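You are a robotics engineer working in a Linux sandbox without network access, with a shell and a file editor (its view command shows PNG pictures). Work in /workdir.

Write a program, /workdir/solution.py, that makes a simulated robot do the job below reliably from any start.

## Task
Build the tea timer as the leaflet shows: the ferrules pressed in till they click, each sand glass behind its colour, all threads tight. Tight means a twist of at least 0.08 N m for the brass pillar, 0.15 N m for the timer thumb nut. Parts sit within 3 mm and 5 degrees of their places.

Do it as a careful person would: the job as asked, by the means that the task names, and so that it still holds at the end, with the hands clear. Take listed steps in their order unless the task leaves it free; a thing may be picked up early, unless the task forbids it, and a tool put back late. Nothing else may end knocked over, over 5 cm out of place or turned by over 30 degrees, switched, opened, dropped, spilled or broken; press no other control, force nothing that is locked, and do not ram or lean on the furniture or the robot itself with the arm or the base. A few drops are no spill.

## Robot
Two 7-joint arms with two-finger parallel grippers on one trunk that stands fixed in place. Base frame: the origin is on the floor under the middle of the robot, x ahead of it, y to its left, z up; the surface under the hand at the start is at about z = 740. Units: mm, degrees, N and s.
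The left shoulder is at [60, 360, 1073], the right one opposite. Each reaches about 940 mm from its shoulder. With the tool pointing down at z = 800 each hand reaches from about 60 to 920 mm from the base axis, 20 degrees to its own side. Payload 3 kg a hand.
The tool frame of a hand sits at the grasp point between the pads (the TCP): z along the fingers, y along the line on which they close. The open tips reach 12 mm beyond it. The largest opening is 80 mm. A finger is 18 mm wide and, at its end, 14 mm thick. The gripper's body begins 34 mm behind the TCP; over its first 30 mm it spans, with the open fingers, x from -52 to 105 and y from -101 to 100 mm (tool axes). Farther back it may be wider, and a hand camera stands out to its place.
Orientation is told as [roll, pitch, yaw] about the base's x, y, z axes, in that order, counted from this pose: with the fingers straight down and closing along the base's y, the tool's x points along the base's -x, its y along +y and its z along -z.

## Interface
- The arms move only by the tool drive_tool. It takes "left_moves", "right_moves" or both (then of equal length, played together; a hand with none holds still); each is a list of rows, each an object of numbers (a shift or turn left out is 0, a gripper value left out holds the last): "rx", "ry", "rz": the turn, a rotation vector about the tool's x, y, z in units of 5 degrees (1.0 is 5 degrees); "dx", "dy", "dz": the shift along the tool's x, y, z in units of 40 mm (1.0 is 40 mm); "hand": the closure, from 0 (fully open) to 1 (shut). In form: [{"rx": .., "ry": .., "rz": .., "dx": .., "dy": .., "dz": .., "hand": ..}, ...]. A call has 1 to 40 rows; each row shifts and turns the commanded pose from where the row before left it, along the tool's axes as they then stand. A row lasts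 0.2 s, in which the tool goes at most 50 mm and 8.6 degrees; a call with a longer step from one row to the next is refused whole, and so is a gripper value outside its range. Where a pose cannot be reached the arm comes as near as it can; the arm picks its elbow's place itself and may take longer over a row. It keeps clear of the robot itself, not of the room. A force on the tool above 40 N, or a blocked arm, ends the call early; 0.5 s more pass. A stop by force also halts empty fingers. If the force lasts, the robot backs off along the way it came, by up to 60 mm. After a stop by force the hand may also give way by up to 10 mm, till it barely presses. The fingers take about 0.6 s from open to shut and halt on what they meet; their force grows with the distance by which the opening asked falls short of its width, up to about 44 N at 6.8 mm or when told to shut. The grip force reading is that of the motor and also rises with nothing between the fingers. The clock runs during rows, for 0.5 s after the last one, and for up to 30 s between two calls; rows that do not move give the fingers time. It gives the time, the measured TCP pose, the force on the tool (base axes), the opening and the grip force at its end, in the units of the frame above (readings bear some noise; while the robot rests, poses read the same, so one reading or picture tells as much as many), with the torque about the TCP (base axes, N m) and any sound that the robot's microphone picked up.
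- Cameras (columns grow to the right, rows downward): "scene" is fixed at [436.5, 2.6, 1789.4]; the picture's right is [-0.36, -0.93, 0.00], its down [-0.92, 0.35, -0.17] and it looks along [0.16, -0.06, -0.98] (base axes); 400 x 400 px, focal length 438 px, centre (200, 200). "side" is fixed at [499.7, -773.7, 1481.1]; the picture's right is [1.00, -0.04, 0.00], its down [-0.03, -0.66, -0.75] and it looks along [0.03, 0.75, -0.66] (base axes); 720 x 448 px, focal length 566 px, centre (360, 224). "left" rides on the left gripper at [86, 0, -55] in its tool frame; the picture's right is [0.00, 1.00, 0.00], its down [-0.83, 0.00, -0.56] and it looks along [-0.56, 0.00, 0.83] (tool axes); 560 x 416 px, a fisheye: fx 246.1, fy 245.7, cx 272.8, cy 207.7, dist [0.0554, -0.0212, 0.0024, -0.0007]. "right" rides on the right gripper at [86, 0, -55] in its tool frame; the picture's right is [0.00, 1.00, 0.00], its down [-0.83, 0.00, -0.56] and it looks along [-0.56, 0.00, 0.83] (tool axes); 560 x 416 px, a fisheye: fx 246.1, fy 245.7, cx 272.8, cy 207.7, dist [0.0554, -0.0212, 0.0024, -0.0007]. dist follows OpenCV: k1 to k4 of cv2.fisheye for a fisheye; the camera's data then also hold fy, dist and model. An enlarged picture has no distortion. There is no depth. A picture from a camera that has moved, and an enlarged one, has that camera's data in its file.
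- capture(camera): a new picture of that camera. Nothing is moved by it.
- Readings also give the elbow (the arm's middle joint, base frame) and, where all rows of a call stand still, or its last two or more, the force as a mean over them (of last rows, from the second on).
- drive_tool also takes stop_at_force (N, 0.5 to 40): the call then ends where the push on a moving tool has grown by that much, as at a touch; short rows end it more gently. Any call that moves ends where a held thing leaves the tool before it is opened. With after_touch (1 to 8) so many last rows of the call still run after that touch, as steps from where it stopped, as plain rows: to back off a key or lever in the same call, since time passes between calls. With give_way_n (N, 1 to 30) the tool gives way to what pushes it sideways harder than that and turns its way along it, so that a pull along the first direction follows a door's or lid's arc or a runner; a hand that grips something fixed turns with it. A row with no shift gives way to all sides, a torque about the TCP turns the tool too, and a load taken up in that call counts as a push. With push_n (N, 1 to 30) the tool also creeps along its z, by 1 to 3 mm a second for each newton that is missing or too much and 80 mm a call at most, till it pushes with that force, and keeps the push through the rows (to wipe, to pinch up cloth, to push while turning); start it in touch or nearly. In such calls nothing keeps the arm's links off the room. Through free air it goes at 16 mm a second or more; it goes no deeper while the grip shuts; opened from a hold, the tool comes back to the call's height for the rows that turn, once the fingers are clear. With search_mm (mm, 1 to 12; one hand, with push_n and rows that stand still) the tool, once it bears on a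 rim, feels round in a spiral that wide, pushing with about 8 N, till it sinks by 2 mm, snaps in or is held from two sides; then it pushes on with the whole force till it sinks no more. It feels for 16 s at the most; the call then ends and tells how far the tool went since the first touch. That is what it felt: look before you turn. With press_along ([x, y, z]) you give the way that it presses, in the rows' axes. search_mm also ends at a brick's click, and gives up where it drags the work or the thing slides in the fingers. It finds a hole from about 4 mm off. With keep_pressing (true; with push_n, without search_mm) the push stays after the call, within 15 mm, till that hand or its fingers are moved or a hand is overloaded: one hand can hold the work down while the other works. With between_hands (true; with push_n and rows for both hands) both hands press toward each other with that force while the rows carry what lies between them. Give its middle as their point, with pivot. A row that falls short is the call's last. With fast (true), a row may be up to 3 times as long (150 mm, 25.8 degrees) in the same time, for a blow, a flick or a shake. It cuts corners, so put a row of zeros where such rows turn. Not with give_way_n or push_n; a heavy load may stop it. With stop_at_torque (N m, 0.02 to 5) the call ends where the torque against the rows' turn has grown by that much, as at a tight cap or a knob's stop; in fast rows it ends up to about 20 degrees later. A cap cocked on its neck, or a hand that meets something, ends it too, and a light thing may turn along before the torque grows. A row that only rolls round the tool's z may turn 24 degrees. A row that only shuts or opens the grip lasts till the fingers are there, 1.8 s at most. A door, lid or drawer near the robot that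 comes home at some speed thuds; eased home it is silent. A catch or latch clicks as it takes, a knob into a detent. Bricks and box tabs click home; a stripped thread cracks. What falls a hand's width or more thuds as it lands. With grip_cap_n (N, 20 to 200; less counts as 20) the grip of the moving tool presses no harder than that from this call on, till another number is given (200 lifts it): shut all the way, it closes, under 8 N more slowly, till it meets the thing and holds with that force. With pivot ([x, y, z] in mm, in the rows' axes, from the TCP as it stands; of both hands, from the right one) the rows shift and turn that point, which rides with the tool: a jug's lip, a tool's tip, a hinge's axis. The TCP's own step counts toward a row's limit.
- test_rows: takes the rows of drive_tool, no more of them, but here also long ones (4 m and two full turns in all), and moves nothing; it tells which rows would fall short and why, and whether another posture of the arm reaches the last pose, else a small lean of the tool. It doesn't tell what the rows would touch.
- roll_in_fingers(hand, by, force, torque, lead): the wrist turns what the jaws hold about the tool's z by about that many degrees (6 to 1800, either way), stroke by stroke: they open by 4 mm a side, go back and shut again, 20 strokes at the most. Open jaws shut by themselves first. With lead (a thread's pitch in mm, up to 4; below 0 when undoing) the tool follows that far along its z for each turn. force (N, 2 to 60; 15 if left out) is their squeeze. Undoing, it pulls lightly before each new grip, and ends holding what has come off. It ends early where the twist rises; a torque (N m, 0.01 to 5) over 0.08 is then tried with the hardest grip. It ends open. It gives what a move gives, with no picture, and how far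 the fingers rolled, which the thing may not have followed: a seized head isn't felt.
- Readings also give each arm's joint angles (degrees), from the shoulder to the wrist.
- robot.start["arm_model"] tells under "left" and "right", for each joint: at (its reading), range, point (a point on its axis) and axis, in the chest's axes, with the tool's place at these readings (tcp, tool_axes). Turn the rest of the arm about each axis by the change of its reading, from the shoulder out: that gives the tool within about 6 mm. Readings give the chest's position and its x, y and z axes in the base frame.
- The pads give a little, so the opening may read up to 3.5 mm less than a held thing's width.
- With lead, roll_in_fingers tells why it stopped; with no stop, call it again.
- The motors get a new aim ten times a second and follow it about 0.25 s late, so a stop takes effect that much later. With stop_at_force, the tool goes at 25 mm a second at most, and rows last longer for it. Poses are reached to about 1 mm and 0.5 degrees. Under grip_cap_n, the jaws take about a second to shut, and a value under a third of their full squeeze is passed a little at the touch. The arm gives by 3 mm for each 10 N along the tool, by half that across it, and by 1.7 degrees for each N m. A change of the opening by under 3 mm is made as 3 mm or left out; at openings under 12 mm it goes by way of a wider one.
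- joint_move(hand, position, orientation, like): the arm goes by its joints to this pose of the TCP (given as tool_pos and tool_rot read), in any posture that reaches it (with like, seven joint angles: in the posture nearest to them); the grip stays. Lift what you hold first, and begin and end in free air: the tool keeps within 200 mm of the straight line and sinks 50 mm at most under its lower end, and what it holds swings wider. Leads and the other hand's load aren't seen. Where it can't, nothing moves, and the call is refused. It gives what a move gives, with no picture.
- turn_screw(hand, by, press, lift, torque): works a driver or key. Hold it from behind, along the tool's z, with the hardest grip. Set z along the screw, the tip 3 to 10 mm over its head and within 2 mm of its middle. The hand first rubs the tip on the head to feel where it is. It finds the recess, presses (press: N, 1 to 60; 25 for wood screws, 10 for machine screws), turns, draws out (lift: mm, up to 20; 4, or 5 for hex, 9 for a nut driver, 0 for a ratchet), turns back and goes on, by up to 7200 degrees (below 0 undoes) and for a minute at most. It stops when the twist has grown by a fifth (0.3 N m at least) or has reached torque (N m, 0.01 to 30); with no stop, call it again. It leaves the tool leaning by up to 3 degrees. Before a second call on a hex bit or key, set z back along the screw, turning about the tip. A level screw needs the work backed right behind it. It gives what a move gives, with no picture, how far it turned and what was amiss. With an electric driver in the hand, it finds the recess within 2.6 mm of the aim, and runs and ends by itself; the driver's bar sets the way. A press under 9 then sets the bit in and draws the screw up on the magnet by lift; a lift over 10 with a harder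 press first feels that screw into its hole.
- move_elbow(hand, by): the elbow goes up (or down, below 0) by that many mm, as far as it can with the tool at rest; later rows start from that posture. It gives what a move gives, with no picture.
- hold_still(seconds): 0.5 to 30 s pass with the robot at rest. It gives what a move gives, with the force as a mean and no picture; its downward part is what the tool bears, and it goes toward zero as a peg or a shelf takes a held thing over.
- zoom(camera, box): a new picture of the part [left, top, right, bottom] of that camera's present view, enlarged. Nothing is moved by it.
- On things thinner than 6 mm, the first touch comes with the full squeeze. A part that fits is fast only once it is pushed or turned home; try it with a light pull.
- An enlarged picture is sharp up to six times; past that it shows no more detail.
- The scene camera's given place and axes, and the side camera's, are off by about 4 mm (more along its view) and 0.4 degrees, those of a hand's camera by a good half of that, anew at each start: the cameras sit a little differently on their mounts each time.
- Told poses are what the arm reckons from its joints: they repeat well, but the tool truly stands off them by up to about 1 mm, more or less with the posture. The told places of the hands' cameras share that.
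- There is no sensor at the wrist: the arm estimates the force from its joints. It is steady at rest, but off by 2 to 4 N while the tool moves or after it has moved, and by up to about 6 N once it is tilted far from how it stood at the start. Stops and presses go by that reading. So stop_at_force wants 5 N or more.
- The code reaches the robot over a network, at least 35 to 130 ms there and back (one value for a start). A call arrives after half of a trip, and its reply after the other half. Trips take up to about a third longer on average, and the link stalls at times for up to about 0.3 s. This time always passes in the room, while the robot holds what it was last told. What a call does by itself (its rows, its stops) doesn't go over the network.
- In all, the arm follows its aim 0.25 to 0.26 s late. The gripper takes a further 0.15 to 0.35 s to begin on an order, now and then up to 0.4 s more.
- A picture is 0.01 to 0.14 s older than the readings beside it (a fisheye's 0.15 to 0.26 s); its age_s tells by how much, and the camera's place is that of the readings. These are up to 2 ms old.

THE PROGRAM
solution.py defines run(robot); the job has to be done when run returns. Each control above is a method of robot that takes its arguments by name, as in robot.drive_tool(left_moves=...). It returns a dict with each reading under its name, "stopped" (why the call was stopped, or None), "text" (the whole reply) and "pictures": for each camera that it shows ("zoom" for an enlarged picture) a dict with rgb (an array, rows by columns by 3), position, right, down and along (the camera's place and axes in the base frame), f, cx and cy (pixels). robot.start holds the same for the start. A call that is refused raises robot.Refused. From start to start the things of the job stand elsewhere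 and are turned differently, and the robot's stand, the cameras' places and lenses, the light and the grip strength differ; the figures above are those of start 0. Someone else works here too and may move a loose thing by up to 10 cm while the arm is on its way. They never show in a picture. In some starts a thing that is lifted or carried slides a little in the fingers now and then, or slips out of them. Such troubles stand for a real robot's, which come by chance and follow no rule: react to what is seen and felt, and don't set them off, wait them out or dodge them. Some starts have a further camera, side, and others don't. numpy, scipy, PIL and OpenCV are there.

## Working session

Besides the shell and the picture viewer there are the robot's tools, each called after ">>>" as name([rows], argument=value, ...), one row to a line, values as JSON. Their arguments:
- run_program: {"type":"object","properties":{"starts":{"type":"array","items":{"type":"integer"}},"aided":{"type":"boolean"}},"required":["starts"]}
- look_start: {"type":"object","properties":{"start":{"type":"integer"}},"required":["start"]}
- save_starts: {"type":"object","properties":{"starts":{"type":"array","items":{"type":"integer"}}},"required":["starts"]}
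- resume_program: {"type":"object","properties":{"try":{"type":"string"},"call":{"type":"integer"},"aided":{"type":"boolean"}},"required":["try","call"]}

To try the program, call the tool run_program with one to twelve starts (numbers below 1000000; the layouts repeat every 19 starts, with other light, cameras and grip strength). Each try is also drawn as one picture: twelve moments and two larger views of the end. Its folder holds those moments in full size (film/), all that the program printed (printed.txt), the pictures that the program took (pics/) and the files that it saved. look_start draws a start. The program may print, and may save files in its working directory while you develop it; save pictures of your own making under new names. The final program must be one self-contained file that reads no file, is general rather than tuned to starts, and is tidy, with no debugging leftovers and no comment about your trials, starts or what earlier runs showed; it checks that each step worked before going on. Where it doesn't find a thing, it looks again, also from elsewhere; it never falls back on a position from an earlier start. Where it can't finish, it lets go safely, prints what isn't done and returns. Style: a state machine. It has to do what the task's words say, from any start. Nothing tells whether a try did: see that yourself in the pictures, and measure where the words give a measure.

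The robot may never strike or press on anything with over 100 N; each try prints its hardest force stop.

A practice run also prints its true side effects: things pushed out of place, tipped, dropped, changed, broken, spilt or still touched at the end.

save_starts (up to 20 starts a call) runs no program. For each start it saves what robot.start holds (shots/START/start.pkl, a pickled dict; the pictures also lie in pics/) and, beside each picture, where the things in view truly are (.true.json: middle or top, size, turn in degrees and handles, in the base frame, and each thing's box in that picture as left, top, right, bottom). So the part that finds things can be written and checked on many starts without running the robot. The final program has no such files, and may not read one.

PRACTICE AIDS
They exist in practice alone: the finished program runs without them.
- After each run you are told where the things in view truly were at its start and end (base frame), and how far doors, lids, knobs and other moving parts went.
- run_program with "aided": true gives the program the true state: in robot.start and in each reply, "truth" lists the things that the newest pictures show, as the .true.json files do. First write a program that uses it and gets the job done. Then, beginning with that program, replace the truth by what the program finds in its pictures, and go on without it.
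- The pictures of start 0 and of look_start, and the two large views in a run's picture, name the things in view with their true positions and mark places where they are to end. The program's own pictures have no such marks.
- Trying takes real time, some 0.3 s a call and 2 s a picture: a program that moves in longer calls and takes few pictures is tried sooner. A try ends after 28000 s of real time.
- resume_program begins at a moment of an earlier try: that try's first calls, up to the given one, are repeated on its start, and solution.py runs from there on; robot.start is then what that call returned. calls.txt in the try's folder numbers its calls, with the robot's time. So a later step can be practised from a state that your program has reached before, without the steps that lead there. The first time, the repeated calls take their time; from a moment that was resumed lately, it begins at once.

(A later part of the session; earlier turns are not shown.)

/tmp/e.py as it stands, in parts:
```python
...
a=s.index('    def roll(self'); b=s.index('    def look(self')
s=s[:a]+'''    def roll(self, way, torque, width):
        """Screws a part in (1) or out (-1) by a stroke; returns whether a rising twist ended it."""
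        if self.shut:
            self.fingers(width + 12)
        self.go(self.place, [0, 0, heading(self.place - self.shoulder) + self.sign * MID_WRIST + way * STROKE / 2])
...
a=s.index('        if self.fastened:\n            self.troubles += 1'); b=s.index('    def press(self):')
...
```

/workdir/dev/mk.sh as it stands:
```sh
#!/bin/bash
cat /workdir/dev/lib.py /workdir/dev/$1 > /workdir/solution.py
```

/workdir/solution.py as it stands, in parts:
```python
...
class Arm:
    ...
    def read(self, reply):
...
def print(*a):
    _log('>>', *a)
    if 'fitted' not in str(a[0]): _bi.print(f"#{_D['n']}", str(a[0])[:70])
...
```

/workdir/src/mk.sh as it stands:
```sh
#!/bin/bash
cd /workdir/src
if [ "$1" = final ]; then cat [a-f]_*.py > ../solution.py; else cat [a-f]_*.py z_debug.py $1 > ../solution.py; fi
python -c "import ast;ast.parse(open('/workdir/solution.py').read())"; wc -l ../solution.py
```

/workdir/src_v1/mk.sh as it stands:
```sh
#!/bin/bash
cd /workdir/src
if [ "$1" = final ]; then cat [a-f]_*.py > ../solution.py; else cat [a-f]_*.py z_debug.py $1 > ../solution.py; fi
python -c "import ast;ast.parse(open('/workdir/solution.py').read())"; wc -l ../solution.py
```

```bash
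cd /workdir; src/mk.sh final; awk 'length>120 {print FILENAME": "FNR}' solution.py; python - <<'E'
import ast,re,collections
s=open('/workdir/solution.py').read(); t=ast.parse(s)
names=collections.Counter(re.findall(r'[A-Za-z_]\w*',s))
for n in ast.walk(t):
    if isinstance(n,(ast.FunctionDef,ast.ClassDef)) and names[n.name]<2 and n.name.upper() not in names: print('unused',n.name)
    if isinstance(n,ast.FunctionDef):
        st={x.id for x in ast.walk(n) if isinstance(x,ast.Name) and isinstance(x.ctx,ast.Store)}|{a.arg for a in n.args.args}
        ld={x.id for x in ast.walk(n) if isinstance(x,ast.Name) and isinstance(x.ctx,ast.Load)}
        if st-ld-{'_','self'}: print(n.name,st-ld)
for n in t.body:
    if isinstance(n,ast.Assign):
        for x in ast.walk(n.targets[0]):
            if isinstance(x,ast.Name) and names[x.id]<2: print('unused',x.id)
E
grep -n -i "trial\|\btry \|start [0-9]\|debug\|truth\|pickle\|open(" solution.py; diff src/final_candidate_1.txt solution.py; cp solution.py src/final_candidate_2.txt
```

```text
1832 ../solution.py
unused __post_init__
424c424
<         return bool(self.kind.grip) and not self.kind.period and self.lean > 20
---
>         return bool(self.kind.grip) and self.lean > (60 if self.kind.period else 20)
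499,500c499,500
<     if kind.period:
<         leans = [(lean, 30) for lean in range(-40, 41, 10)]
---
>     if kind.period:  # flat, propped up at one end, or on its edge
>         tilts = [([0, lean, 0], 30) for lean in range(-40, 41, 10)] + [([90, 0, 0], 30)]
502,504c502,504
<         leans = [(lean, 1 + int(525 / pitch * math.sin(math.radians(lean)))) for lean in range(0, 181, pitch)]
<     return np.concatenate([about_z(np.arange(count) * (kind.period or 360) / count) @ turn([0, lean, 0])
<                            for lean, count in leans])
---
>         tilts = [([0, lean, 0], 1 + int(525 / pitch * math.sin(math.radians(lean)))) for lean in range(0, 181, pitch)]
>     return np.concatenate([about_z(np.arange(count) * (kind.period or 360) / count) @ turn(tilt)
>                            for tilt, count in tilts])
1177,1179c1177,1179
< def rescue_ways(thing):
<     """Yaw and tilt of a hand that takes a fallen part, the swing that then rights it (or none), and how far
<     along the part from its middle it is taken."""
---
> def rescue_ways(thing, thorough):
>     """Ways to take a stray part: the hand's yaw and tilt, the swing that then rights the part (or none), how far
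>     from its middle it is taken, and how far aside the hand stands (up to 1), so that one finger sweeps it in."""
1182c1182,1184
<     if kind.slender:
---
>     if kind.period:
>         ways, yaws, shifts = [], (thing.yaw, thing.yaw + 180), (0,)
>     elif kind.slender:
1184c1186
<         ways = [(along, more - swing / 2, swing, kind.grip - kind.height / 2) for more in (0, -5, 5)]
---
>         ways = [(along, more - swing / 2, swing, kind.grip - kind.height / 2, 0) for more in (0, -5, 5)]
1188,1189c1190,1194
<                 for way in ((yaw, -swing * 50 / 74, swing, 0), (yaw + 180, swing * 24 / 74, -swing, 0))]
<     return ways + list(itertools.product(yaws, (0, -20, 20, -35, 35), [0], shifts))
---
>                 for way in ((yaw, -swing * 50 / 74, swing, 0, 0), (yaw + 180, swing * 24 / 74, -swing, 0, 0))]
>     if not thorough:
>         return ways + list(itertools.product(yaws, (0, -20, 20, -35, 35), [0], shifts, [0]))
>     yaws = np.add.outer(yaws, (0, -15, 15) if kind.slender else (0, 7.5)).ravel()
>     return itertools.product(yaws, (0, -10, 10, -20, 20, -35, 35, -48, 48), [0], shifts, (0, -0.5, 0.5, -1, 1))
1192,1193c1197,1198
< def plan_rescues(arms, thing, others):
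<     """Ways to right a fallen part, or else to bring it into the open; best first.
---
> def plan_rescues(arms, thing, others, thorough):
>     """Ways to right a stray part, or else to bring it into the open; best first.
1197c1202,1203
<     kind, obstacles, plans = thing.kind, cloud(others), []
---
>     kind, plans = thing.kind, []
>     obstacles = cloud(others + [thing] if kind.period else others)  # a tilted hand could meet the bar's own ends
1199c1205,1206
<     for (yaw, tilt, swing, shift), higher, play in itertools.product(rescue_ways(thing), (0, 3, 6), (FINGER_PLAY, 6)):
---
>     for (yaw, tilt, swing, shift, aside), higher, play in itertools.product(
>             rescue_ways(thing, thorough), (0, 3, 6), [7] if thorough else [FINGER_PLAY, 6]):
1208,1210c1215,1221
<         place, yaws = thing.middle + offset, wrap(yaw) + np.array([-360, 0, 360])
<         opening = np.ptp(body @ axes[:, 1]) + play
<         cost = crowding(place[None], axes[None], opening, obstacles)[0] + 4 * higher + 2 * (FINGER_PLAY - play)
---
>         width = 2 * np.abs(body @ axes[:, 1]).max() + play
>         beside = aside * (80 - width) / 2
>         place, opening = thing.middle + offset + beside * axes[:, 1], width + 2 * abs(beside)
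>         cost = max(crowding(place[None], axes[None], gap, obstacles)[0] for gap in {width, opening})
>         if cost == math.inf:
>             continue
>         cost += 4 * higher + 2 * (FINGER_PLAY - play) + abs(beside) / 4
1214a1226
>         yaws = wrap(yaw) + np.array([-360, 0, 360])
1308a1321
>     TIP_OVER = enum.auto()
1509c1522
<         """Finds how the camera sits on each hand that can reach the base, from looks at the dots all round."""
---
>         """Finds how the camera sits on each hand that can reach the base, from its dots, before parts hide them."""
1511c1524
<             if not arm.calibrated and apart(arm.shoulder, self.base.place) < BASE_REACH + 5:
---
>             if not (arm.calibrated or self.fitted()) and apart(arm.shoulder, self.base.place) < BASE_REACH + 5:
1569c1582,1586
<         if self.plan is None:  # it may have been taken for another part, so the unchecked ones are sought anew too
---
>         if self.plan is None:
>             self.stray = next((t for t in self.loose if t.name == self.step.name and t.examined and t.kind.bore), None)
>             if self.stray:  # it stands in too tight a spot for a plain grasp
>                 return State.RESCUE
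>             # It may have been taken for another part, so the unchecked ones are sought anew too.
1589c1606
<         """Takes a fallen part with a tilted hand, and sets it down with the hand tilted the other way."""
---
>         """Takes a stray part into the open; one that has fallen is set down with the hand tilted so as to right it."""
1592c1609,1610
<         for plan in (plan_rescues(self.arms, thing, others) or plan_rescues(self.arms, thing, firm))[:30]:
---
>         for plan in (plan for thorough in (False, True) for around in (others, firm)
>                      for plan in plan_rescues(self.arms, thing, around, thorough)[:20]):
1600c1618
<             raise Trouble(f"the fallen {thing.name} cannot be reached")
---
>             raise Trouble(f"the stray {thing.name} cannot be reached")
1606c1624
<             raise Trouble(f"the fallen {thing.name} is not in the fingers")
---
>             raise Trouble(f"the stray {thing.name} is not in the fingers")
1612a1631,1639
>         return State.TIP_OVER if thing.name == "bar" else State.CHOOSE
> 
>     def tip_over(self):
>         """Pushes the bar, which stands on its edge between the open fingers, over onto a face."""
>         arm, push = self.arm, 30 * self.arm.axes[:, 1]
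>         arm.lower(at_height(arm.place, TABLE + 38))
>         arm.lower(arm.place + push)
>         arm.rise(arm.place[2] + 30, step=6)
>         self.loose[-1].place += push
```

>>> run_program(starts=[166,167,168,169,170,171,172,173,174,175,176,177])

```text
start 166: the program ran to its end; ended at 1356 s after 565 calls; force stops 0; side effects: none; picture: runs/052_start166/film.png
truly, at the start (base frame, mm): timer base middle [694.0, -39.0, 756.0], turned 51.0 degrees; green sand glass middle [728.0, 203.0, 791.0], turned -73.0 degrees; yellow sand glass middle [744.0, 150.0, 791.0], turned -73.0 degrees; red sand glass middle [712.0, 255.0, 791.0], turned -73.0 degrees; walnut bar middle [501.0, -39.0, 747.0], turned 109.0 degrees; brass pillar middle [605.0, -241.0, 804.0], turned -65.0 degrees; timer thumb nut middle [722.0, -363.0, 748.0], turned -92.0 degrees; brass pillar middle [639.0, -314.0, 804.0], turned -65.0 degrees; timer thumb nut middle [774.0, -193.0, 748.0], turned 138.0 degrees; brass ferrule middle [558.0, 105.0, 749.0], turned -108.0 degrees; brass ferrule middle [503.0, 118.0, 749.0], turned -79.0 degrees; brass ferrule middle [586.0, 191.0, 749.0], turned -44.0 degrees; pillar board middle [622.0, -278.0, 750.0], turned -65.0 degrees; glass holder middle [728.0, 203.0, 752.0], turned -73.0 degrees
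truly, at the end (base frame, mm): timer base middle [692.0, -39.0, 756.0], turned 51.0 degrees; green sand glass middle [665.0, -64.0, 804.0], turned 33.0 degrees; yellow sand glass middle [688.0, -35.0, 804.0], turned -166.0 degrees; red sand glass middle [711.0, -6.0, 804.0], turned 178.0 degrees; walnut bar middle [687.0, -35.0, 852.0], turned 51.0 degrees; brass pillar middle [639.0, -96.0, 816.0], turned -69.0 degrees; timer thumb nut middle [736.0, 26.0, 867.0], turned -32.0 degrees; brass pillar middle [736.0, 26.0, 816.0], turned -38.0 degrees; timer thumb nut middle [639.0, -96.0, 867.0], turned 167.0 degrees; brass ferrule middle [665.0, -64.0, 764.0], turned -48.0 degrees; brass ferrule middle [688.0, -35.0, 764.0], turned -68.0 degrees; brass ferrule middle [711.0, -6.0, 764.0], turned -164.0 degrees; pillar board middle [622.0, -277.0, 750.0], turned -65.0 degrees
pillar fitted
pillar fitted
ferrule fitted
ferrule fitted
ferrule fitted
green glass fitted
yellow glass fitted
red glass fitted
bar fitted
nut fitted
nut fitted
the tea timer is built

start 167: the program ran to its end; ended at 1345 s after 581 calls; force stops 1, the hardest at 42 N; side effects: none; picture: runs/052_start167/film.png
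truly, at the start (base frame, mm): timer base middle [503.0, -6.0, 756.0], turned 3.0 degrees; green sand glass middle [718.0, 250.0, 791.0], turned -70.0 degrees; yellow sand glass middle [736.0, 198.0, 791.0], turned -70.0 degrees; red sand glass middle [699.0, 301.0, 791.0], turned -70.0 degrees; walnut bar middle [619.0, -300.0, 747.0], turned -92.0 degrees; brass pillar middle [715.0, -241.0, 804.0], turned -66.0 degrees; timer thumb nut middle [506.0, -168.0, 748.0], turned 86.0 degrees; brass pillar middle [748.0, -314.0, 804.0], turned -66.0 degrees; timer thumb nut middle [539.0, -87.0, 748.0], turned 37.0 degrees; brass ferrule middle [551.0, 133.0, 749.0], turned 118.0 degrees; brass ferrule middle [640.0, 101.0, 749.0], turned -85.0 degrees; brass ferrule middle [475.0, 273.0, 749.0], turned -94.0 degrees; glass holder middle [718.0, 250.0, 752.0], turned -70.0 degrees; pillar board middle [731.0, -277.0, 750.0], turned -66.0 degrees
truly, at the end (base frame, mm): timer base middle [502.0, -7.0, 756.0], turned 3.0 degrees; green sand glass middle [466.0, -2.0, 804.0], turned -18.0 degrees; yellow sand glass middle [502.0, -1.0, 804.0], turned -21.0 degrees; red sand glass middle [539.0, 1.0, 804.0], turned 127.0 degrees; walnut bar middle [502.0, -1.0, 852.0], turned -177.0 degrees; brass pillar middle [424.0, -5.0, 816.0], turned -67.0 degrees; timer thumb nut middle [424.0, -5.0, 867.0], turned 98.0 degrees; brass pillar middle [580.0, 4.0, 816.0], turned -37.0 degrees; timer thumb nut middle [580.0, 4.0, 867.0], turned -2.0 degrees; brass ferrule middle [465.0, -2.0, 764.0], turned 82.0 degrees; brass ferrule middle [502.0, -1.0, 764.0], turned -77.0 degrees; brass ferrule middle [539.0, 1.0, 764.0], turned 95.0 degrees; caddy middle [450.0, -880.0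, 775.0], turned 0.0 degrees
pillar fitted
pillar fitted
ferrule fitted
ferrule fitted
ferrule fitted
green glass fitted
yellow glass fitted
red glass fitted
bar fitted
grasp: the nut is not in the fingers
nut fitted
nut fitted
the tea timer is built

start 168: the program ran to its end; ended at 1771 s after 779 calls; force stops 0; side effects: none; picture: runs/052_start168/film.png
truly, at the start (base frame, mm): timer base middle [570.0, -87.0, 756.0], turned -168.0 degrees; green sand glass middle [685.0, 168.0, 791.0], turned -85.0 degrees; yellow sand glass middle [690.0, 113.0, 791.0], turned -85.0 degrees; red sand glass middle [680.0, 223.0, 791.0], turned -85.0 degrees; walnut bar middle [776.0, -389.0, 747.0], turned -86.0 degrees; brass pillar middle [672.0, -267.0, 804.0], turned -97.0 degrees; timer thumb nut middle [494.0, 24.0, 748.0], turned 91.0 degrees; brass pillar middle [662.0, -346.0, 804.0], turned -97.0 degrees; timer thumb nut middle [374.0, -120.0, 748.0], turned -162.0 degrees; brass ferrule middle [624.0, 29.0, 749.0], turned -113.0 degrees; brass ferrule middle [565.0, 122.0, 749.0], turned 44.0 degrees; brass ferrule middle [396.0, 181.0, 749.0], turned 157.0 degrees; pillar board middle [667.0, -306.0, 750.0], turned -97.0 degrees; glass holder middle [685.0, 168.0, 752.0], turned -85.0 degrees
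truly, at the end (base frame, mm): timer base middle [570.0, -85.0, 756.0], turned -168.0 degrees; green sand glass middle [607.0, -83.0, 804.0], turned 177.0 degrees; yellow sand glass middle [571.0, -91.0, 804.0], turned -38.0 degrees; red sand glass middle [535.0, -98.0, 804.0], turned -49.0 degrees; walnut bar middle [572.0, -90.0, 852.0], turned -169.0 degrees; brass pillar middle [648.0, -75.0, 816.0], turned -81.0 degrees; timer thumb nut middle [648.0, -75.0, 867.0], turned 93.0 degrees; brass pillar middle [495.0, -106.0, 816.0], turned -30.0 degrees; timer thumb nut middle [495.0, -106.0, 867.0], turned -101.0 degrees; brass ferrule middle [535.0, -98.0, 764.0], turned 175.0 degrees; brass ferrule middle [572.0, -91.0, 764.0], turned 61.0 degrees; brass ferrule middle [608.0, -83.0, 764.0], turned 67.0 degrees; pillar board middle [667.0, -306.0, 750.0], turned -97.0 degrees; caddy middle [450.0, -880.0, 775.0], turned 0.0 degrees
pillar fitted
pillar fitted
ferrule fitted
ferrule fitted
ferrule fitted
green glass fitted
yellow glass fitted
red glass fitted
bar fitted
nut fitted
align: the part slipped out of the left hand
rescue: the part slipped out of the left hand
grasp: the part slipped out of the left hand
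nut fitted
the tea timer is built

start 169: the program ran to its end; ended at 1400 s after 571 calls; force stops 1, the hardest at 40 N; side effects: none; picture: runs/052_start169/film.png
truly, at the start (base frame, mm): timer base middle [770.0, -50.0, 756.0], turned -172.0 degrees; green sand glass middle [819.0, 131.0, 791.0], turned -114.0 degrees; yellow sand glass middle [796.0, 81.0, 791.0], turned -114.0 degrees; red sand glass middle [842.0, 181.0, 791.0], turned -114.0 degrees; walnut bar middle [552.0, -196.0, 747.0], turned 16.0 degrees; brass pillar middle [826.0, -222.0, 804.0], turned -114.0 degrees; timer thumb nut middle [701.0, 80.0, 748.0], turned 162.0 degrees; brass pillar middle [794.0, -295.0, 804.0], turned -114.0 degrees; timer thumb nut middle [548.0, -61.0, 748.0], turned 10.0 degrees; brass ferrule middle [564.0, 105.0, 749.0], turned -88.0 degrees; brass ferrule middle [662.0, 186.0, 749.0], turned -97.0 degrees; brass ferrule middle [585.0, 275.0, 749.0], turned -117.0 degrees; pillar board middle [810.0, -258.0, 750.0], turned -114.0 degrees; glass holder middle [819.0, 131.0, 752.0], turned -114.0 degrees
truly, at the end (base frame, mm): timer base middle [684.0, -74.0, 756.0], turned -173.0 degrees; green sand glass middle [722.0, -75.0, 804.0], turned -157.0 degrees; yellow sand glass middle [685.0, -80.0, 804.0], turned -67.0 degrees; red sand glass middle [648.0, -84.0, 804.0], turned -103.0 degrees; walnut bar middle [686.0, -80.0, 852.0], turned 7.0 degrees; brass pillar middle [608.0, -90.0, 816.0], turned -61.0 degrees; timer thumb nut middle [762.0, -70.0, 867.0], turned 106.0 degrees; brass pillar middle [762.0, -70.0, 816.0], turned -97.0 degrees; timer thumb nut middle [608.0, -90.0, 867.0], turned 120.0 degrees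; brass ferrule middle [722.0, -75.0, 764.0], turned 60.0 degrees; brass ferrule middle [685.0, -80.0, 764.0], turned -84.0 degrees; brass ferrule middle [648.0, -85.0, 764.0], turned -104.0 degrees
pillar fitted
pillar fitted
ferrule fitted
ferrule fitted
ferrule fitted
green glass fitted
yellow glass fitted
red glass fitted
bar fitted
nut fitted
nut fitted
the tea timer is built

start 170: the program ran to its end; ended at 1188 s after 496 calls; force stops 3, the hardest at 41 N; side effects: none; picture: runs/052_start170/film.png
truly, at the start (base frame, mm): timer base middle [706.0, -190.0, 756.0], turned 24.0 degrees; green sand glass middle [731.0, 56.0, 791.0], turned -98.0 degrees; yellow sand glass middle [723.0, 1.0, 791.0], turned -98.0 degrees; red sand glass middle [738.0, 110.0, 791.0], turned -98.0 degrees; walnut bar middle [517.0, -366.0, 747.0], turned -98.0 degrees; brass pillar middle [795.0, -327.0, 804.0], turned -86.0 degrees; timer thumb nut middle [512.0, -100.0, 748.0], turned 172.0 degrees; brass pillar middle [801.0, -407.0, 804.0], turned -86.0 degrees; timer thumb nut middle [620.0, -41.0, 748.0], turned 141.0 degrees; brass ferrule middle [609.0, 38.0, 749.0], turned 124.0 degrees; brass ferrule middle [519.0, -6.0, 749.0], turned -64.0 degrees; brass ferrule middle [497.0, 135.0, 749.0], turned 116.0 degrees; pillar board middle [798.0, -367.0, 750.0], turned -86.0 degrees; glass holder middle [731.0, 56.0, 752.0], turned -98.0 degrees
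truly, at the end (base frame, mm): timer base middle [705.0, -192.0, 756.0], turned 24.0 degrees; green sand glass middle [669.0, -201.0, 804.0], turned -118.0 degrees; yellow sand glass middle [703.0, -186.0, 804.0], turned -118.0 degrees; red sand glass middle [736.0, -171.0, 804.0], turned -94.0 degrees; walnut bar middle [703.0, -187.0, 852.0], turned -156.0 degrees; brass pillar middle [632.0, -218.0, 816.0], turned -101.0 degrees; timer thumb nut middle [632.0, -218.0, 867.0], turned 159.0 degrees; brass pillar middle [774.0, -155.0, 816.0], turned -67.0 degrees; timer thumb nut middle [774.0, -155.0, 867.0], turned 128.0 degrees; brass ferrule middle [737.0, -171.0, 764.0], turned -92.0 degrees; brass ferrule middle [703.0, -186.0, 764.0], turned -60.0 degrees; brass ferrule middle [669.0, -201.0, 764.0], turned 95.0 degrees
pillar fitted
pillar fitted
ferrule fitted
ferrule fitted
ferrule fitted
green glass fitted
yellow glass fitted
red glass fitted
bar fitted
nut fitted
nut fitted
the tea timer is built

start 171: the program ran to its end; ended at 1348 s after 557 calls; force stops 0; side effects: none; picture: runs/052_start171/film.png
truly, at the start (base frame, mm): timer base middle [484.0, -165.0, 756.0], turned 138.0 degrees; green sand glass middle [711.0, 87.0, 791.0], turned -78.0 degrees; yellow sand glass middle [722.0, 33.0, 791.0], turned -78.0 degrees; red sand glass middle [699.0, 141.0, 791.0], turned -78.0 degrees; walnut bar middle [721.0, -163.0, 747.0], turned 33.0 degrees; brass pillar middle [755.0, -304.0, 804.0], turned -67.0 degrees; timer thumb nut middle [679.0, -58.0, 748.0], turned -147.0 degrees; brass pillar middle [786.0, -377.0, 804.0], turned -67.0 degrees; timer thumb nut middle [555.0, -41.0, 748.0], turned -106.0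 degrees; brass ferrule middle [609.0, 48.0, 749.0], turned -77.0 degrees; brass ferrule middle [484.0, 86.0, 749.0], turned 75.0 degrees; brass ferrule middle [479.0, 179.0, 749.0], turned -159.0 degrees; glass holder middle [711.0, 87.0, 752.0], turned -78.0 degrees; pillar board middle [770.0, -341.0, 750.0], turned -67.0 degrees
truly, at the end (base frame, mm): timer base middle [482.0, -168.0, 756.0], turned 137.0 degrees; green sand glass middle [505.0, -198.0, 804.0], turned -81.0 degrees; yellow sand glass middle [478.0, -172.0, 804.0], turned -77.0 degrees; red sand glass middle [451.0, -147.0, 804.0], turned -90.0 degrees; walnut bar middle [478.0, -173.0, 852.0], turned -43.0 degrees; brass pillar middle [421.0, -119.0, 816.0], turned -43.0 degrees; timer thumb nut middle [421.0, -119.0, 867.0], turned -42.0 degrees; brass pillar middle [535.0, -226.0, 816.0], turned -15.0 degrees; timer thumb nut middle [535.0, -226.0, 867.0], turned -128.0 degrees; brass ferrule middle [451.0, -147.0, 764.0], turned -135.0 degrees; brass ferrule middle [505.0, -198.0, 764.0], turned 172.0 degrees; brass ferrule middle [478.0, -172.0, 764.0], turned 173.0 degrees
pillar fitted
pillar fitted
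ferrule fitted
ferrule fitted
ferrule fitted
green glass fitted
yellow glass fitted
red glass fitted
bar fitted
nut fitted
inspect: the base is not where it was
nut fitted
the tea timer is built

start 172: the program ran to its end; ended at 1653 s after 711 calls; force stops 0; side effects: none; picture: runs/052_start172/film.png
truly, at the start (base frame, mm): timer base middle [505.0, -101.0, 756.0], turned 0.0 degrees; green sand glass middle [734.0, 99.0, 791.0], turned -100.0 degrees; yellow sand glass middle [725.0, 45.0, 791.0], turned -100.0 degrees; red sand glass middle [743.0, 153.0, 791.0], turned -100.0 degrees; walnut bar middle [749.0, -89.0, 747.0], turned -178.0 degrees; brass pillar middle [763.0, -234.0, 804.0], turned -88.0 degrees; timer thumb nut middle [638.0, -164.0, 748.0], turned 90.0 degrees; brass pillar middle [766.0, -314.0, 804.0], turned -88.0 degrees; timer thumb nut middle [513.0, -310.0, 748.0], turned 158.0 degrees; brass ferrule middle [672.0, -24.0, 749.0], turned -133.0 degrees; brass ferrule middle [542.0, 140.0, 749.0], turned -169.0 degrees; brass ferrule middle [653.0, 276.0, 749.0], turned -87.0 degrees; pillar board middle [764.0, -274.0, 750.0], turned -88.0 degrees; glass holder middle [734.0, 99.0, 752.0], turned -100.0 degrees
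truly, at the end (base frame, mm): timer base middle [505.0, -101.0, 756.0], turned 0.0 degrees; green sand glass middle [468.0, -95.0, 804.0], turned -20.0 degrees; yellow sand glass middle [505.0, -95.0, 804.0], turned -45.0 degrees; red sand glass middle [541.0, -95.0, 804.0], turned 106.0 degrees; walnut bar middle [504.0, -95.0, 852.0], turned -180.0 degrees; brass pillar middle [427.0, -95.0, 816.0], turned -73.0 degrees; timer thumb nut middle [583.0, -95.0, 867.0], turned 42.0 degrees; brass pillar middle [583.0, -95.0, 816.0], turned -68.0 degrees; timer thumb nut middle [427.0, -95.0, 867.0], turned -169.0 degrees; brass ferrule middle [505.0, -95.0, 764.0], turned 180.0 degrees; brass ferrule middle [468.0, -95.0, 764.0], turned 150.0 degrees; brass ferrule middle [542.0, -95.0, 764.0], turned 98.0 degrees
pillar fitted
pillar fitted
ferrule fitted
ferrule fitted
ferrule fitted
green glass fitted
yellow glass fitted
red glass fitted
bar fitted
nut fitted
grasp: the part slipped out of the right hand
recover: the part slipped out of the right hand
rescue: the part slipped out of the right hand
nut fitted
the tea timer is built

start 173: the program ran to its end; ended at 1392 s after 538 calls; force stops 0; side effects: none; picture: runs/052_start173/film.png
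truly, at the start (base frame, mm): timer base middle [732.0, -83.0, 756.0], turned 149.0 degrees; green sand glass middle [762.0, 198.0, 791.0], turned -115.0 degrees; yellow sand glass middle [739.0, 148.0, 791.0], turned -115.0 degrees; red sand glass middle [786.0, 248.0, 791.0], turned -115.0 degrees; walnut bar middle [484.0, -185.0, 747.0], turned -21.0 degrees; brass pillar middle [767.0, -298.0, 804.0], turned -109.0 degrees; timer thumb nut middle [493.0, -62.0, 748.0], turned -18.0 degrees; brass pillar middle [741.0, -373.0, 804.0], turned -109.0 degrees; timer thumb nut middle [605.0, -384.0, 748.0], turned -118.0 degrees; brass ferrule middle [535.0, -2.0, 749.0], turned -126.0 degrees; brass ferrule middle [506.0, 151.0, 749.0], turned 89.0 degrees; brass ferrule middle [636.0, 86.0, 749.0], turned -70.0 degrees; glass holder middle [762.0, 198.0, 752.0], turned -115.0 degrees; pillar board middle [754.0, -335.0, 750.0], turned -109.0 degrees
truly, at the end (base frame, mm): timer base middle [732.0, -85.0, 756.0], turned 150.0 degrees; green sand glass middle [761.0, -109.0, 804.0], turned -64.0 degrees; yellow sand glass middle [729.0, -91.0, 804.0], turned -140.0 degrees; red sand glass middle [697.0, -72.0, 804.0], turned -120.0 degrees; walnut bar middle [729.0, -91.0, 852.0], turned -30.0 degrees; brass pillar middle [796.0, -129.0, 816.0], turned -94.0 degrees; timer thumb nut middle [796.0, -129.0, 867.0], turned -135.0 degrees; brass pillar middle [661.0, -51.0, 816.0], turned -79.0 degrees; timer thumb nut middle [661.0, -51.0, 867.0], turned 164.0 degrees; brass ferrule middle [697.0, -72.0, 764.0], turned 139.0 degrees; brass ferrule middle [761.0, -109.0, 764.0], turned -167.0 degrees; brass ferrule middle [729.0, -90.0, 764.0], turned 174.0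 degrees
pillar fitted
pillar fitted
ferrule fitted
ferrule fitted
ferrule fitted
green glass fitted
yellow glass fitted
red glass fitted
bar fitted
nut fitted
nut fitted
the tea timer is built

start 174: the program ran to its end; ended at 1528 s after 683 calls; force stops 1, the hardest at 41 N; side effects: none; picture: runs/052_start174/film.png
truly, at the start (base frame, mm): timer base middle [575.0, -41.0, 756.0], turned -12.0 degrees; green sand glass middle [686.0, 163.0, 791.0], turned -77.0 degrees; yellow sand glass middle [698.0, 110.0, 791.0], turned -77.0 degrees; red sand glass middle [673.0, 217.0, 791.0], turned -77.0 degrees; walnut bar middle [388.0, -198.0, 747.0], turned -2.0 degrees; brass pillar middle [650.0, -167.0, 804.0], turned -83.0 degrees; timer thumb nut middle [754.0, -161.0, 748.0], turned 9.0 degrees; brass pillar middle [661.0, -246.0, 804.0], turned -83.0 degrees; timer thumb nut middle [641.0, -328.0, 748.0], turned -27.0 degrees; brass ferrule middle [598.0, 50.0, 749.0], turned -93.0 degrees; brass ferrule middle [544.0, 163.0, 749.0], turned -8.0 degrees; brass ferrule middle [581.0, 309.0, 749.0], turned -63.0 degrees; glass holder middle [686.0, 163.0, 752.0], turned -77.0 degrees; pillar board middle [655.0, -207.0, 750.0], turned -83.0 degrees
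truly, at the end (base frame, mm): timer base middle [576.0, -42.0, 756.0], turned -13.0 degrees; green sand glass middle [542.0, -28.0, 804.0], turned -30.0 degrees; yellow sand glass middle [578.0, -36.0, 804.0], turned -38.0 degrees; red sand glass middle [613.0, -44.0, 804.0], turned 121.0 degrees; walnut bar middle [577.0, -36.0, 852.0], turned -13.0 degrees; brass pillar middle [501.0, -19.0, 816.0], turned -74.0 degrees; timer thumb nut middle [501.0, -19.0, 867.0], turned 45.0 degrees; brass pillar middle [654.0, -53.0, 816.0], turned -65.0 degrees; timer thumb nut middle [654.0, -53.0, 867.0], turned -44.0 degrees; brass ferrule middle [577.0, -36.0, 764.0], turned -141.0 degrees; brass ferrule middle [541.0, -28.0, 764.0], turned -61.0 degrees; brass ferrule middle [614.0, -44.0, 764.0], turned -64.0 degrees; caddy middle [450.0, -880.0, 775.0], turned 0.0 degrees
pillar fitted
pillar fitted
ferrule fitted
ferrule fitted
align: the part slipped out of the right hand
rescue: the part slipped out of the left hand
ferrule fitted
green glass fitted
yellow glass fitted
red glass fitted
bar fitted
nut fitted
nut fitted
the tea timer is built

start 175: the program ran to its end; ended at 1316 s after 534 calls; force stops 0; side effects: none; picture: runs/052_start175/film.png
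truly, at the start (base frame, mm): timer base middle [663.0, -157.0, 756.0], turned -73.0 degrees; green sand glass middle [716.0, 118.0, 791.0], turned -74.0 degrees; yellow sand glass middle [732.0, 65.0, 791.0], turned -74.0 degrees; red sand glass middle [701.0, 171.0, 791.0], turned -74.0 degrees; walnut bar middle [368.0, -299.0, 747.0], turned 75.0 degrees; brass pillar middle [650.0, -355.0, 804.0], turned -54.0 degrees; timer thumb nut middle [409.0, -11.0, 748.0], turned -93.0 degrees; brass pillar middle [698.0, -420.0, 804.0], turned -54.0 degrees; timer thumb nut middle [547.0, -285.0, 748.0], turned 169.0 degrees; brass ferrule middle [466.0, 0.0, 749.0], turned -61.0 degrees; brass ferrule middle [583.0, 24.0, 749.0], turned 6.0 degrees; brass ferrule middle [604.0, 104.0, 749.0], turned -68.0 degrees; glass holder middle [716.0, 118.0, 752.0], turned -74.0 degrees; pillar board middle [674.0, -387.0, 750.0], turned -54.0 degrees
truly, at the end (base frame, mm): timer base middle [665.0, -160.0, 756.0], turned -74.0 degrees; green sand glass middle [660.0, -122.0, 804.0], turned -99.0 degrees; yellow sand glass middle [671.0, -158.0, 804.0], turned -28.0 degrees; red sand glass middle [680.0, -194.0, 804.0], turned -63.0 degrees; walnut bar middle [670.0, -158.0, 852.0], turned 106.0 degrees; brass pillar middle [692.0, -233.0, 816.0], turned -42.0 degrees; timer thumb nut middle [649.0, -83.0, 867.0], turned -123.0 degrees; brass pillar middle [649.0, -83.0, 816.0], turned -1.0 degrees; timer thumb nut middle [692.0, -233.0, 867.0], turned 160.0 degrees; brass ferrule middle [670.0, -158.0, 764.0], turned -39.0 degrees; brass ferrule middle [660.0, -123.0, 764.0], turned -108.0 degrees; brass ferrule middle [681.0, -194.0, 764.0], turned -31.0 degrees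; pillar board middle [674.0, -387.0, 750.0], turned -54.0 degrees
pillar fitted
pillar fitted
ferrule fitted
ferrule fitted
ferrule fitted
green glass fitted
yellow glass fitted
red glass fitted
bar fitted
nut fitted
nut fitted
the tea timer is built

start 176: the program ran to its end; ended at 1522 s after 634 calls; force stops 1, the hardest at 44 N; side effects: none; picture: runs/052_start176/film.png
truly, at the start (base frame, mm): timer base middle [729.0, -53.0, 756.0], turned -176.0 degrees; green sand glass middle [835.0, 159.0, 791.0], turned -67.0 degrees; yellow sand glass middle [856.0, 108.0, 791.0], turned -67.0 degrees; red sand glass middle [814.0, 210.0, 791.0], turned -67.0 degrees; walnut bar middle [505.0, -193.0, 747.0], turned 2.0 degrees; brass pillar middle [728.0, -207.0, 804.0], turned -51.0 degrees; timer thumb nut middle [583.0, -67.0, 748.0], turned -97.0 degrees; brass pillar middle [779.0, -269.0, 804.0], turned -51.0 degrees; timer thumb nut middle [543.0, -23.0, 748.0], turned 167.0 degrees; brass ferrule middle [644.0, 40.0, 749.0], turned -113.0 degrees; brass ferrule middle [609.0, 105.0, 749.0], turned -87.0 degrees; brass ferrule middle [551.0, 248.0, 749.0], turned 74.0 degrees; glass holder middle [835.0, 159.0, 752.0], turned -67.0 degrees; pillar board middle [754.0, -238.0, 750.0], turned -51.0 degrees
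truly, at the end (base frame, mm): timer base middle [716.0, -77.0, 756.0], turned 154.0 degrees; green sand glass middle [747.0, -98.0, 804.0], turned -83.0 degrees; yellow sand glass middle [714.0, -82.0, 804.0], turned -98.0 degrees; red sand glass middle [681.0, -66.0, 804.0], turned -67.0 degrees; walnut bar middle [714.0, -82.0, 852.0], turned -26.0 degrees; brass pillar middle [644.0, -48.0, 816.0], turned -37.0 degrees; timer thumb nut middle [644.0, -48.0, 867.0], turned -128.0 degrees; brass pillar middle [784.0, -117.0, 816.0], turned -11.0 degrees; timer thumb nut middle [784.0, -117.0, 867.0], turned 125.0 degrees; brass ferrule middle [714.0, -82.0, 764.0], turned 131.0 degrees; brass ferrule middle [747.0, -98.0, 764.0], turned 32.0 degrees; brass ferrule middle [681.0, -66.0, 764.0], turned -50.0 degrees
pillar fitted
pillar fitted
ferrule fitted
ferrule fitted
grasp: the ferrule is not in the fingers
ferrule fitted
green glass fitted
yellow glass fitted
red glass fitted
bar fitted
nut fitted
nut fitted
the tea timer is built

start 177: the program ran to its end; ended at 1324 s after 547 calls; force stops 1, the hardest at 40 N; side effects: none; picture: runs/052_start177/film.png
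truly, at the start (base frame, mm): timer base middle [722.0, -75.0, 756.0], turned 76.0 degrees; green sand glass middle [719.0, 157.0, 791.0], turned -98.0 degrees; yellow sand glass middle [711.0, 102.0, 791.0], turned -98.0 degrees; red sand glass middle [726.0, 211.0, 791.0], turned -98.0 degrees; walnut bar middle [526.0, -196.0, 747.0], turned -50.0 degrees; brass pillar middle [764.0, -242.0, 804.0], turned -74.0 degrees; timer thumb nut middle [636.0, -215.0, 748.0], turned 168.0 degrees; brass pillar middle [785.0, -319.0, 804.0], turned -74.0 degrees; timer thumb nut middle [621.0, -405.0, 748.0], turned 90.0 degrees; brass ferrule middle [534.0, -39.0, 749.0], turned -128.0 degrees; brass ferrule middle [603.0, 100.0, 749.0], turned -82.0 degrees; brass ferrule middle [565.0, 174.0, 749.0], turned 155.0 degrees; glass holder middle [719.0, 157.0, 752.0], turned -98.0 degrees; pillar board middle [775.0, -281.0, 750.0], turned -74.0 degrees
truly, at the end (base frame, mm): timer base middle [721.0, -75.0, 756.0], turned 77.0 degrees; green sand glass middle [707.0, -109.0, 804.0], turned -97.0 degrees; yellow sand glass middle [715.0, -74.0, 804.0], turned -161.0 degrees; red sand glass middle [725.0, -38.0, 804.0], turned -176.0 degrees; walnut bar middle [716.0, -74.0, 852.0], turned 77.0 degrees; brass pillar middle [698.0, -149.0, 816.0], turned -128.0 degrees; timer thumb nut middle [734.0, 2.0, 867.0], turned -162.0 degrees; brass pillar middle [734.0, 2.0, 816.0], turned -53.0 degrees; timer thumb nut middle [698.0, -149.0, 867.0], turned 162.0 degrees; brass ferrule middle [707.0, -110.0, 764.0], turned -83.0 degrees; brass ferrule middle [724.0, -38.0, 764.0], turned 139.0 degrees; brass ferrule middle [716.0, -74.0, 764.0], turned -164.0 degrees
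pillar fitted
pillar fitted
ferrule fitted
ferrule fitted
ferrule fitted
green glass fitted
yellow glass fitted
red glass fitted
bar fitted
nut fitted
nut fitted
the tea timer is built
```

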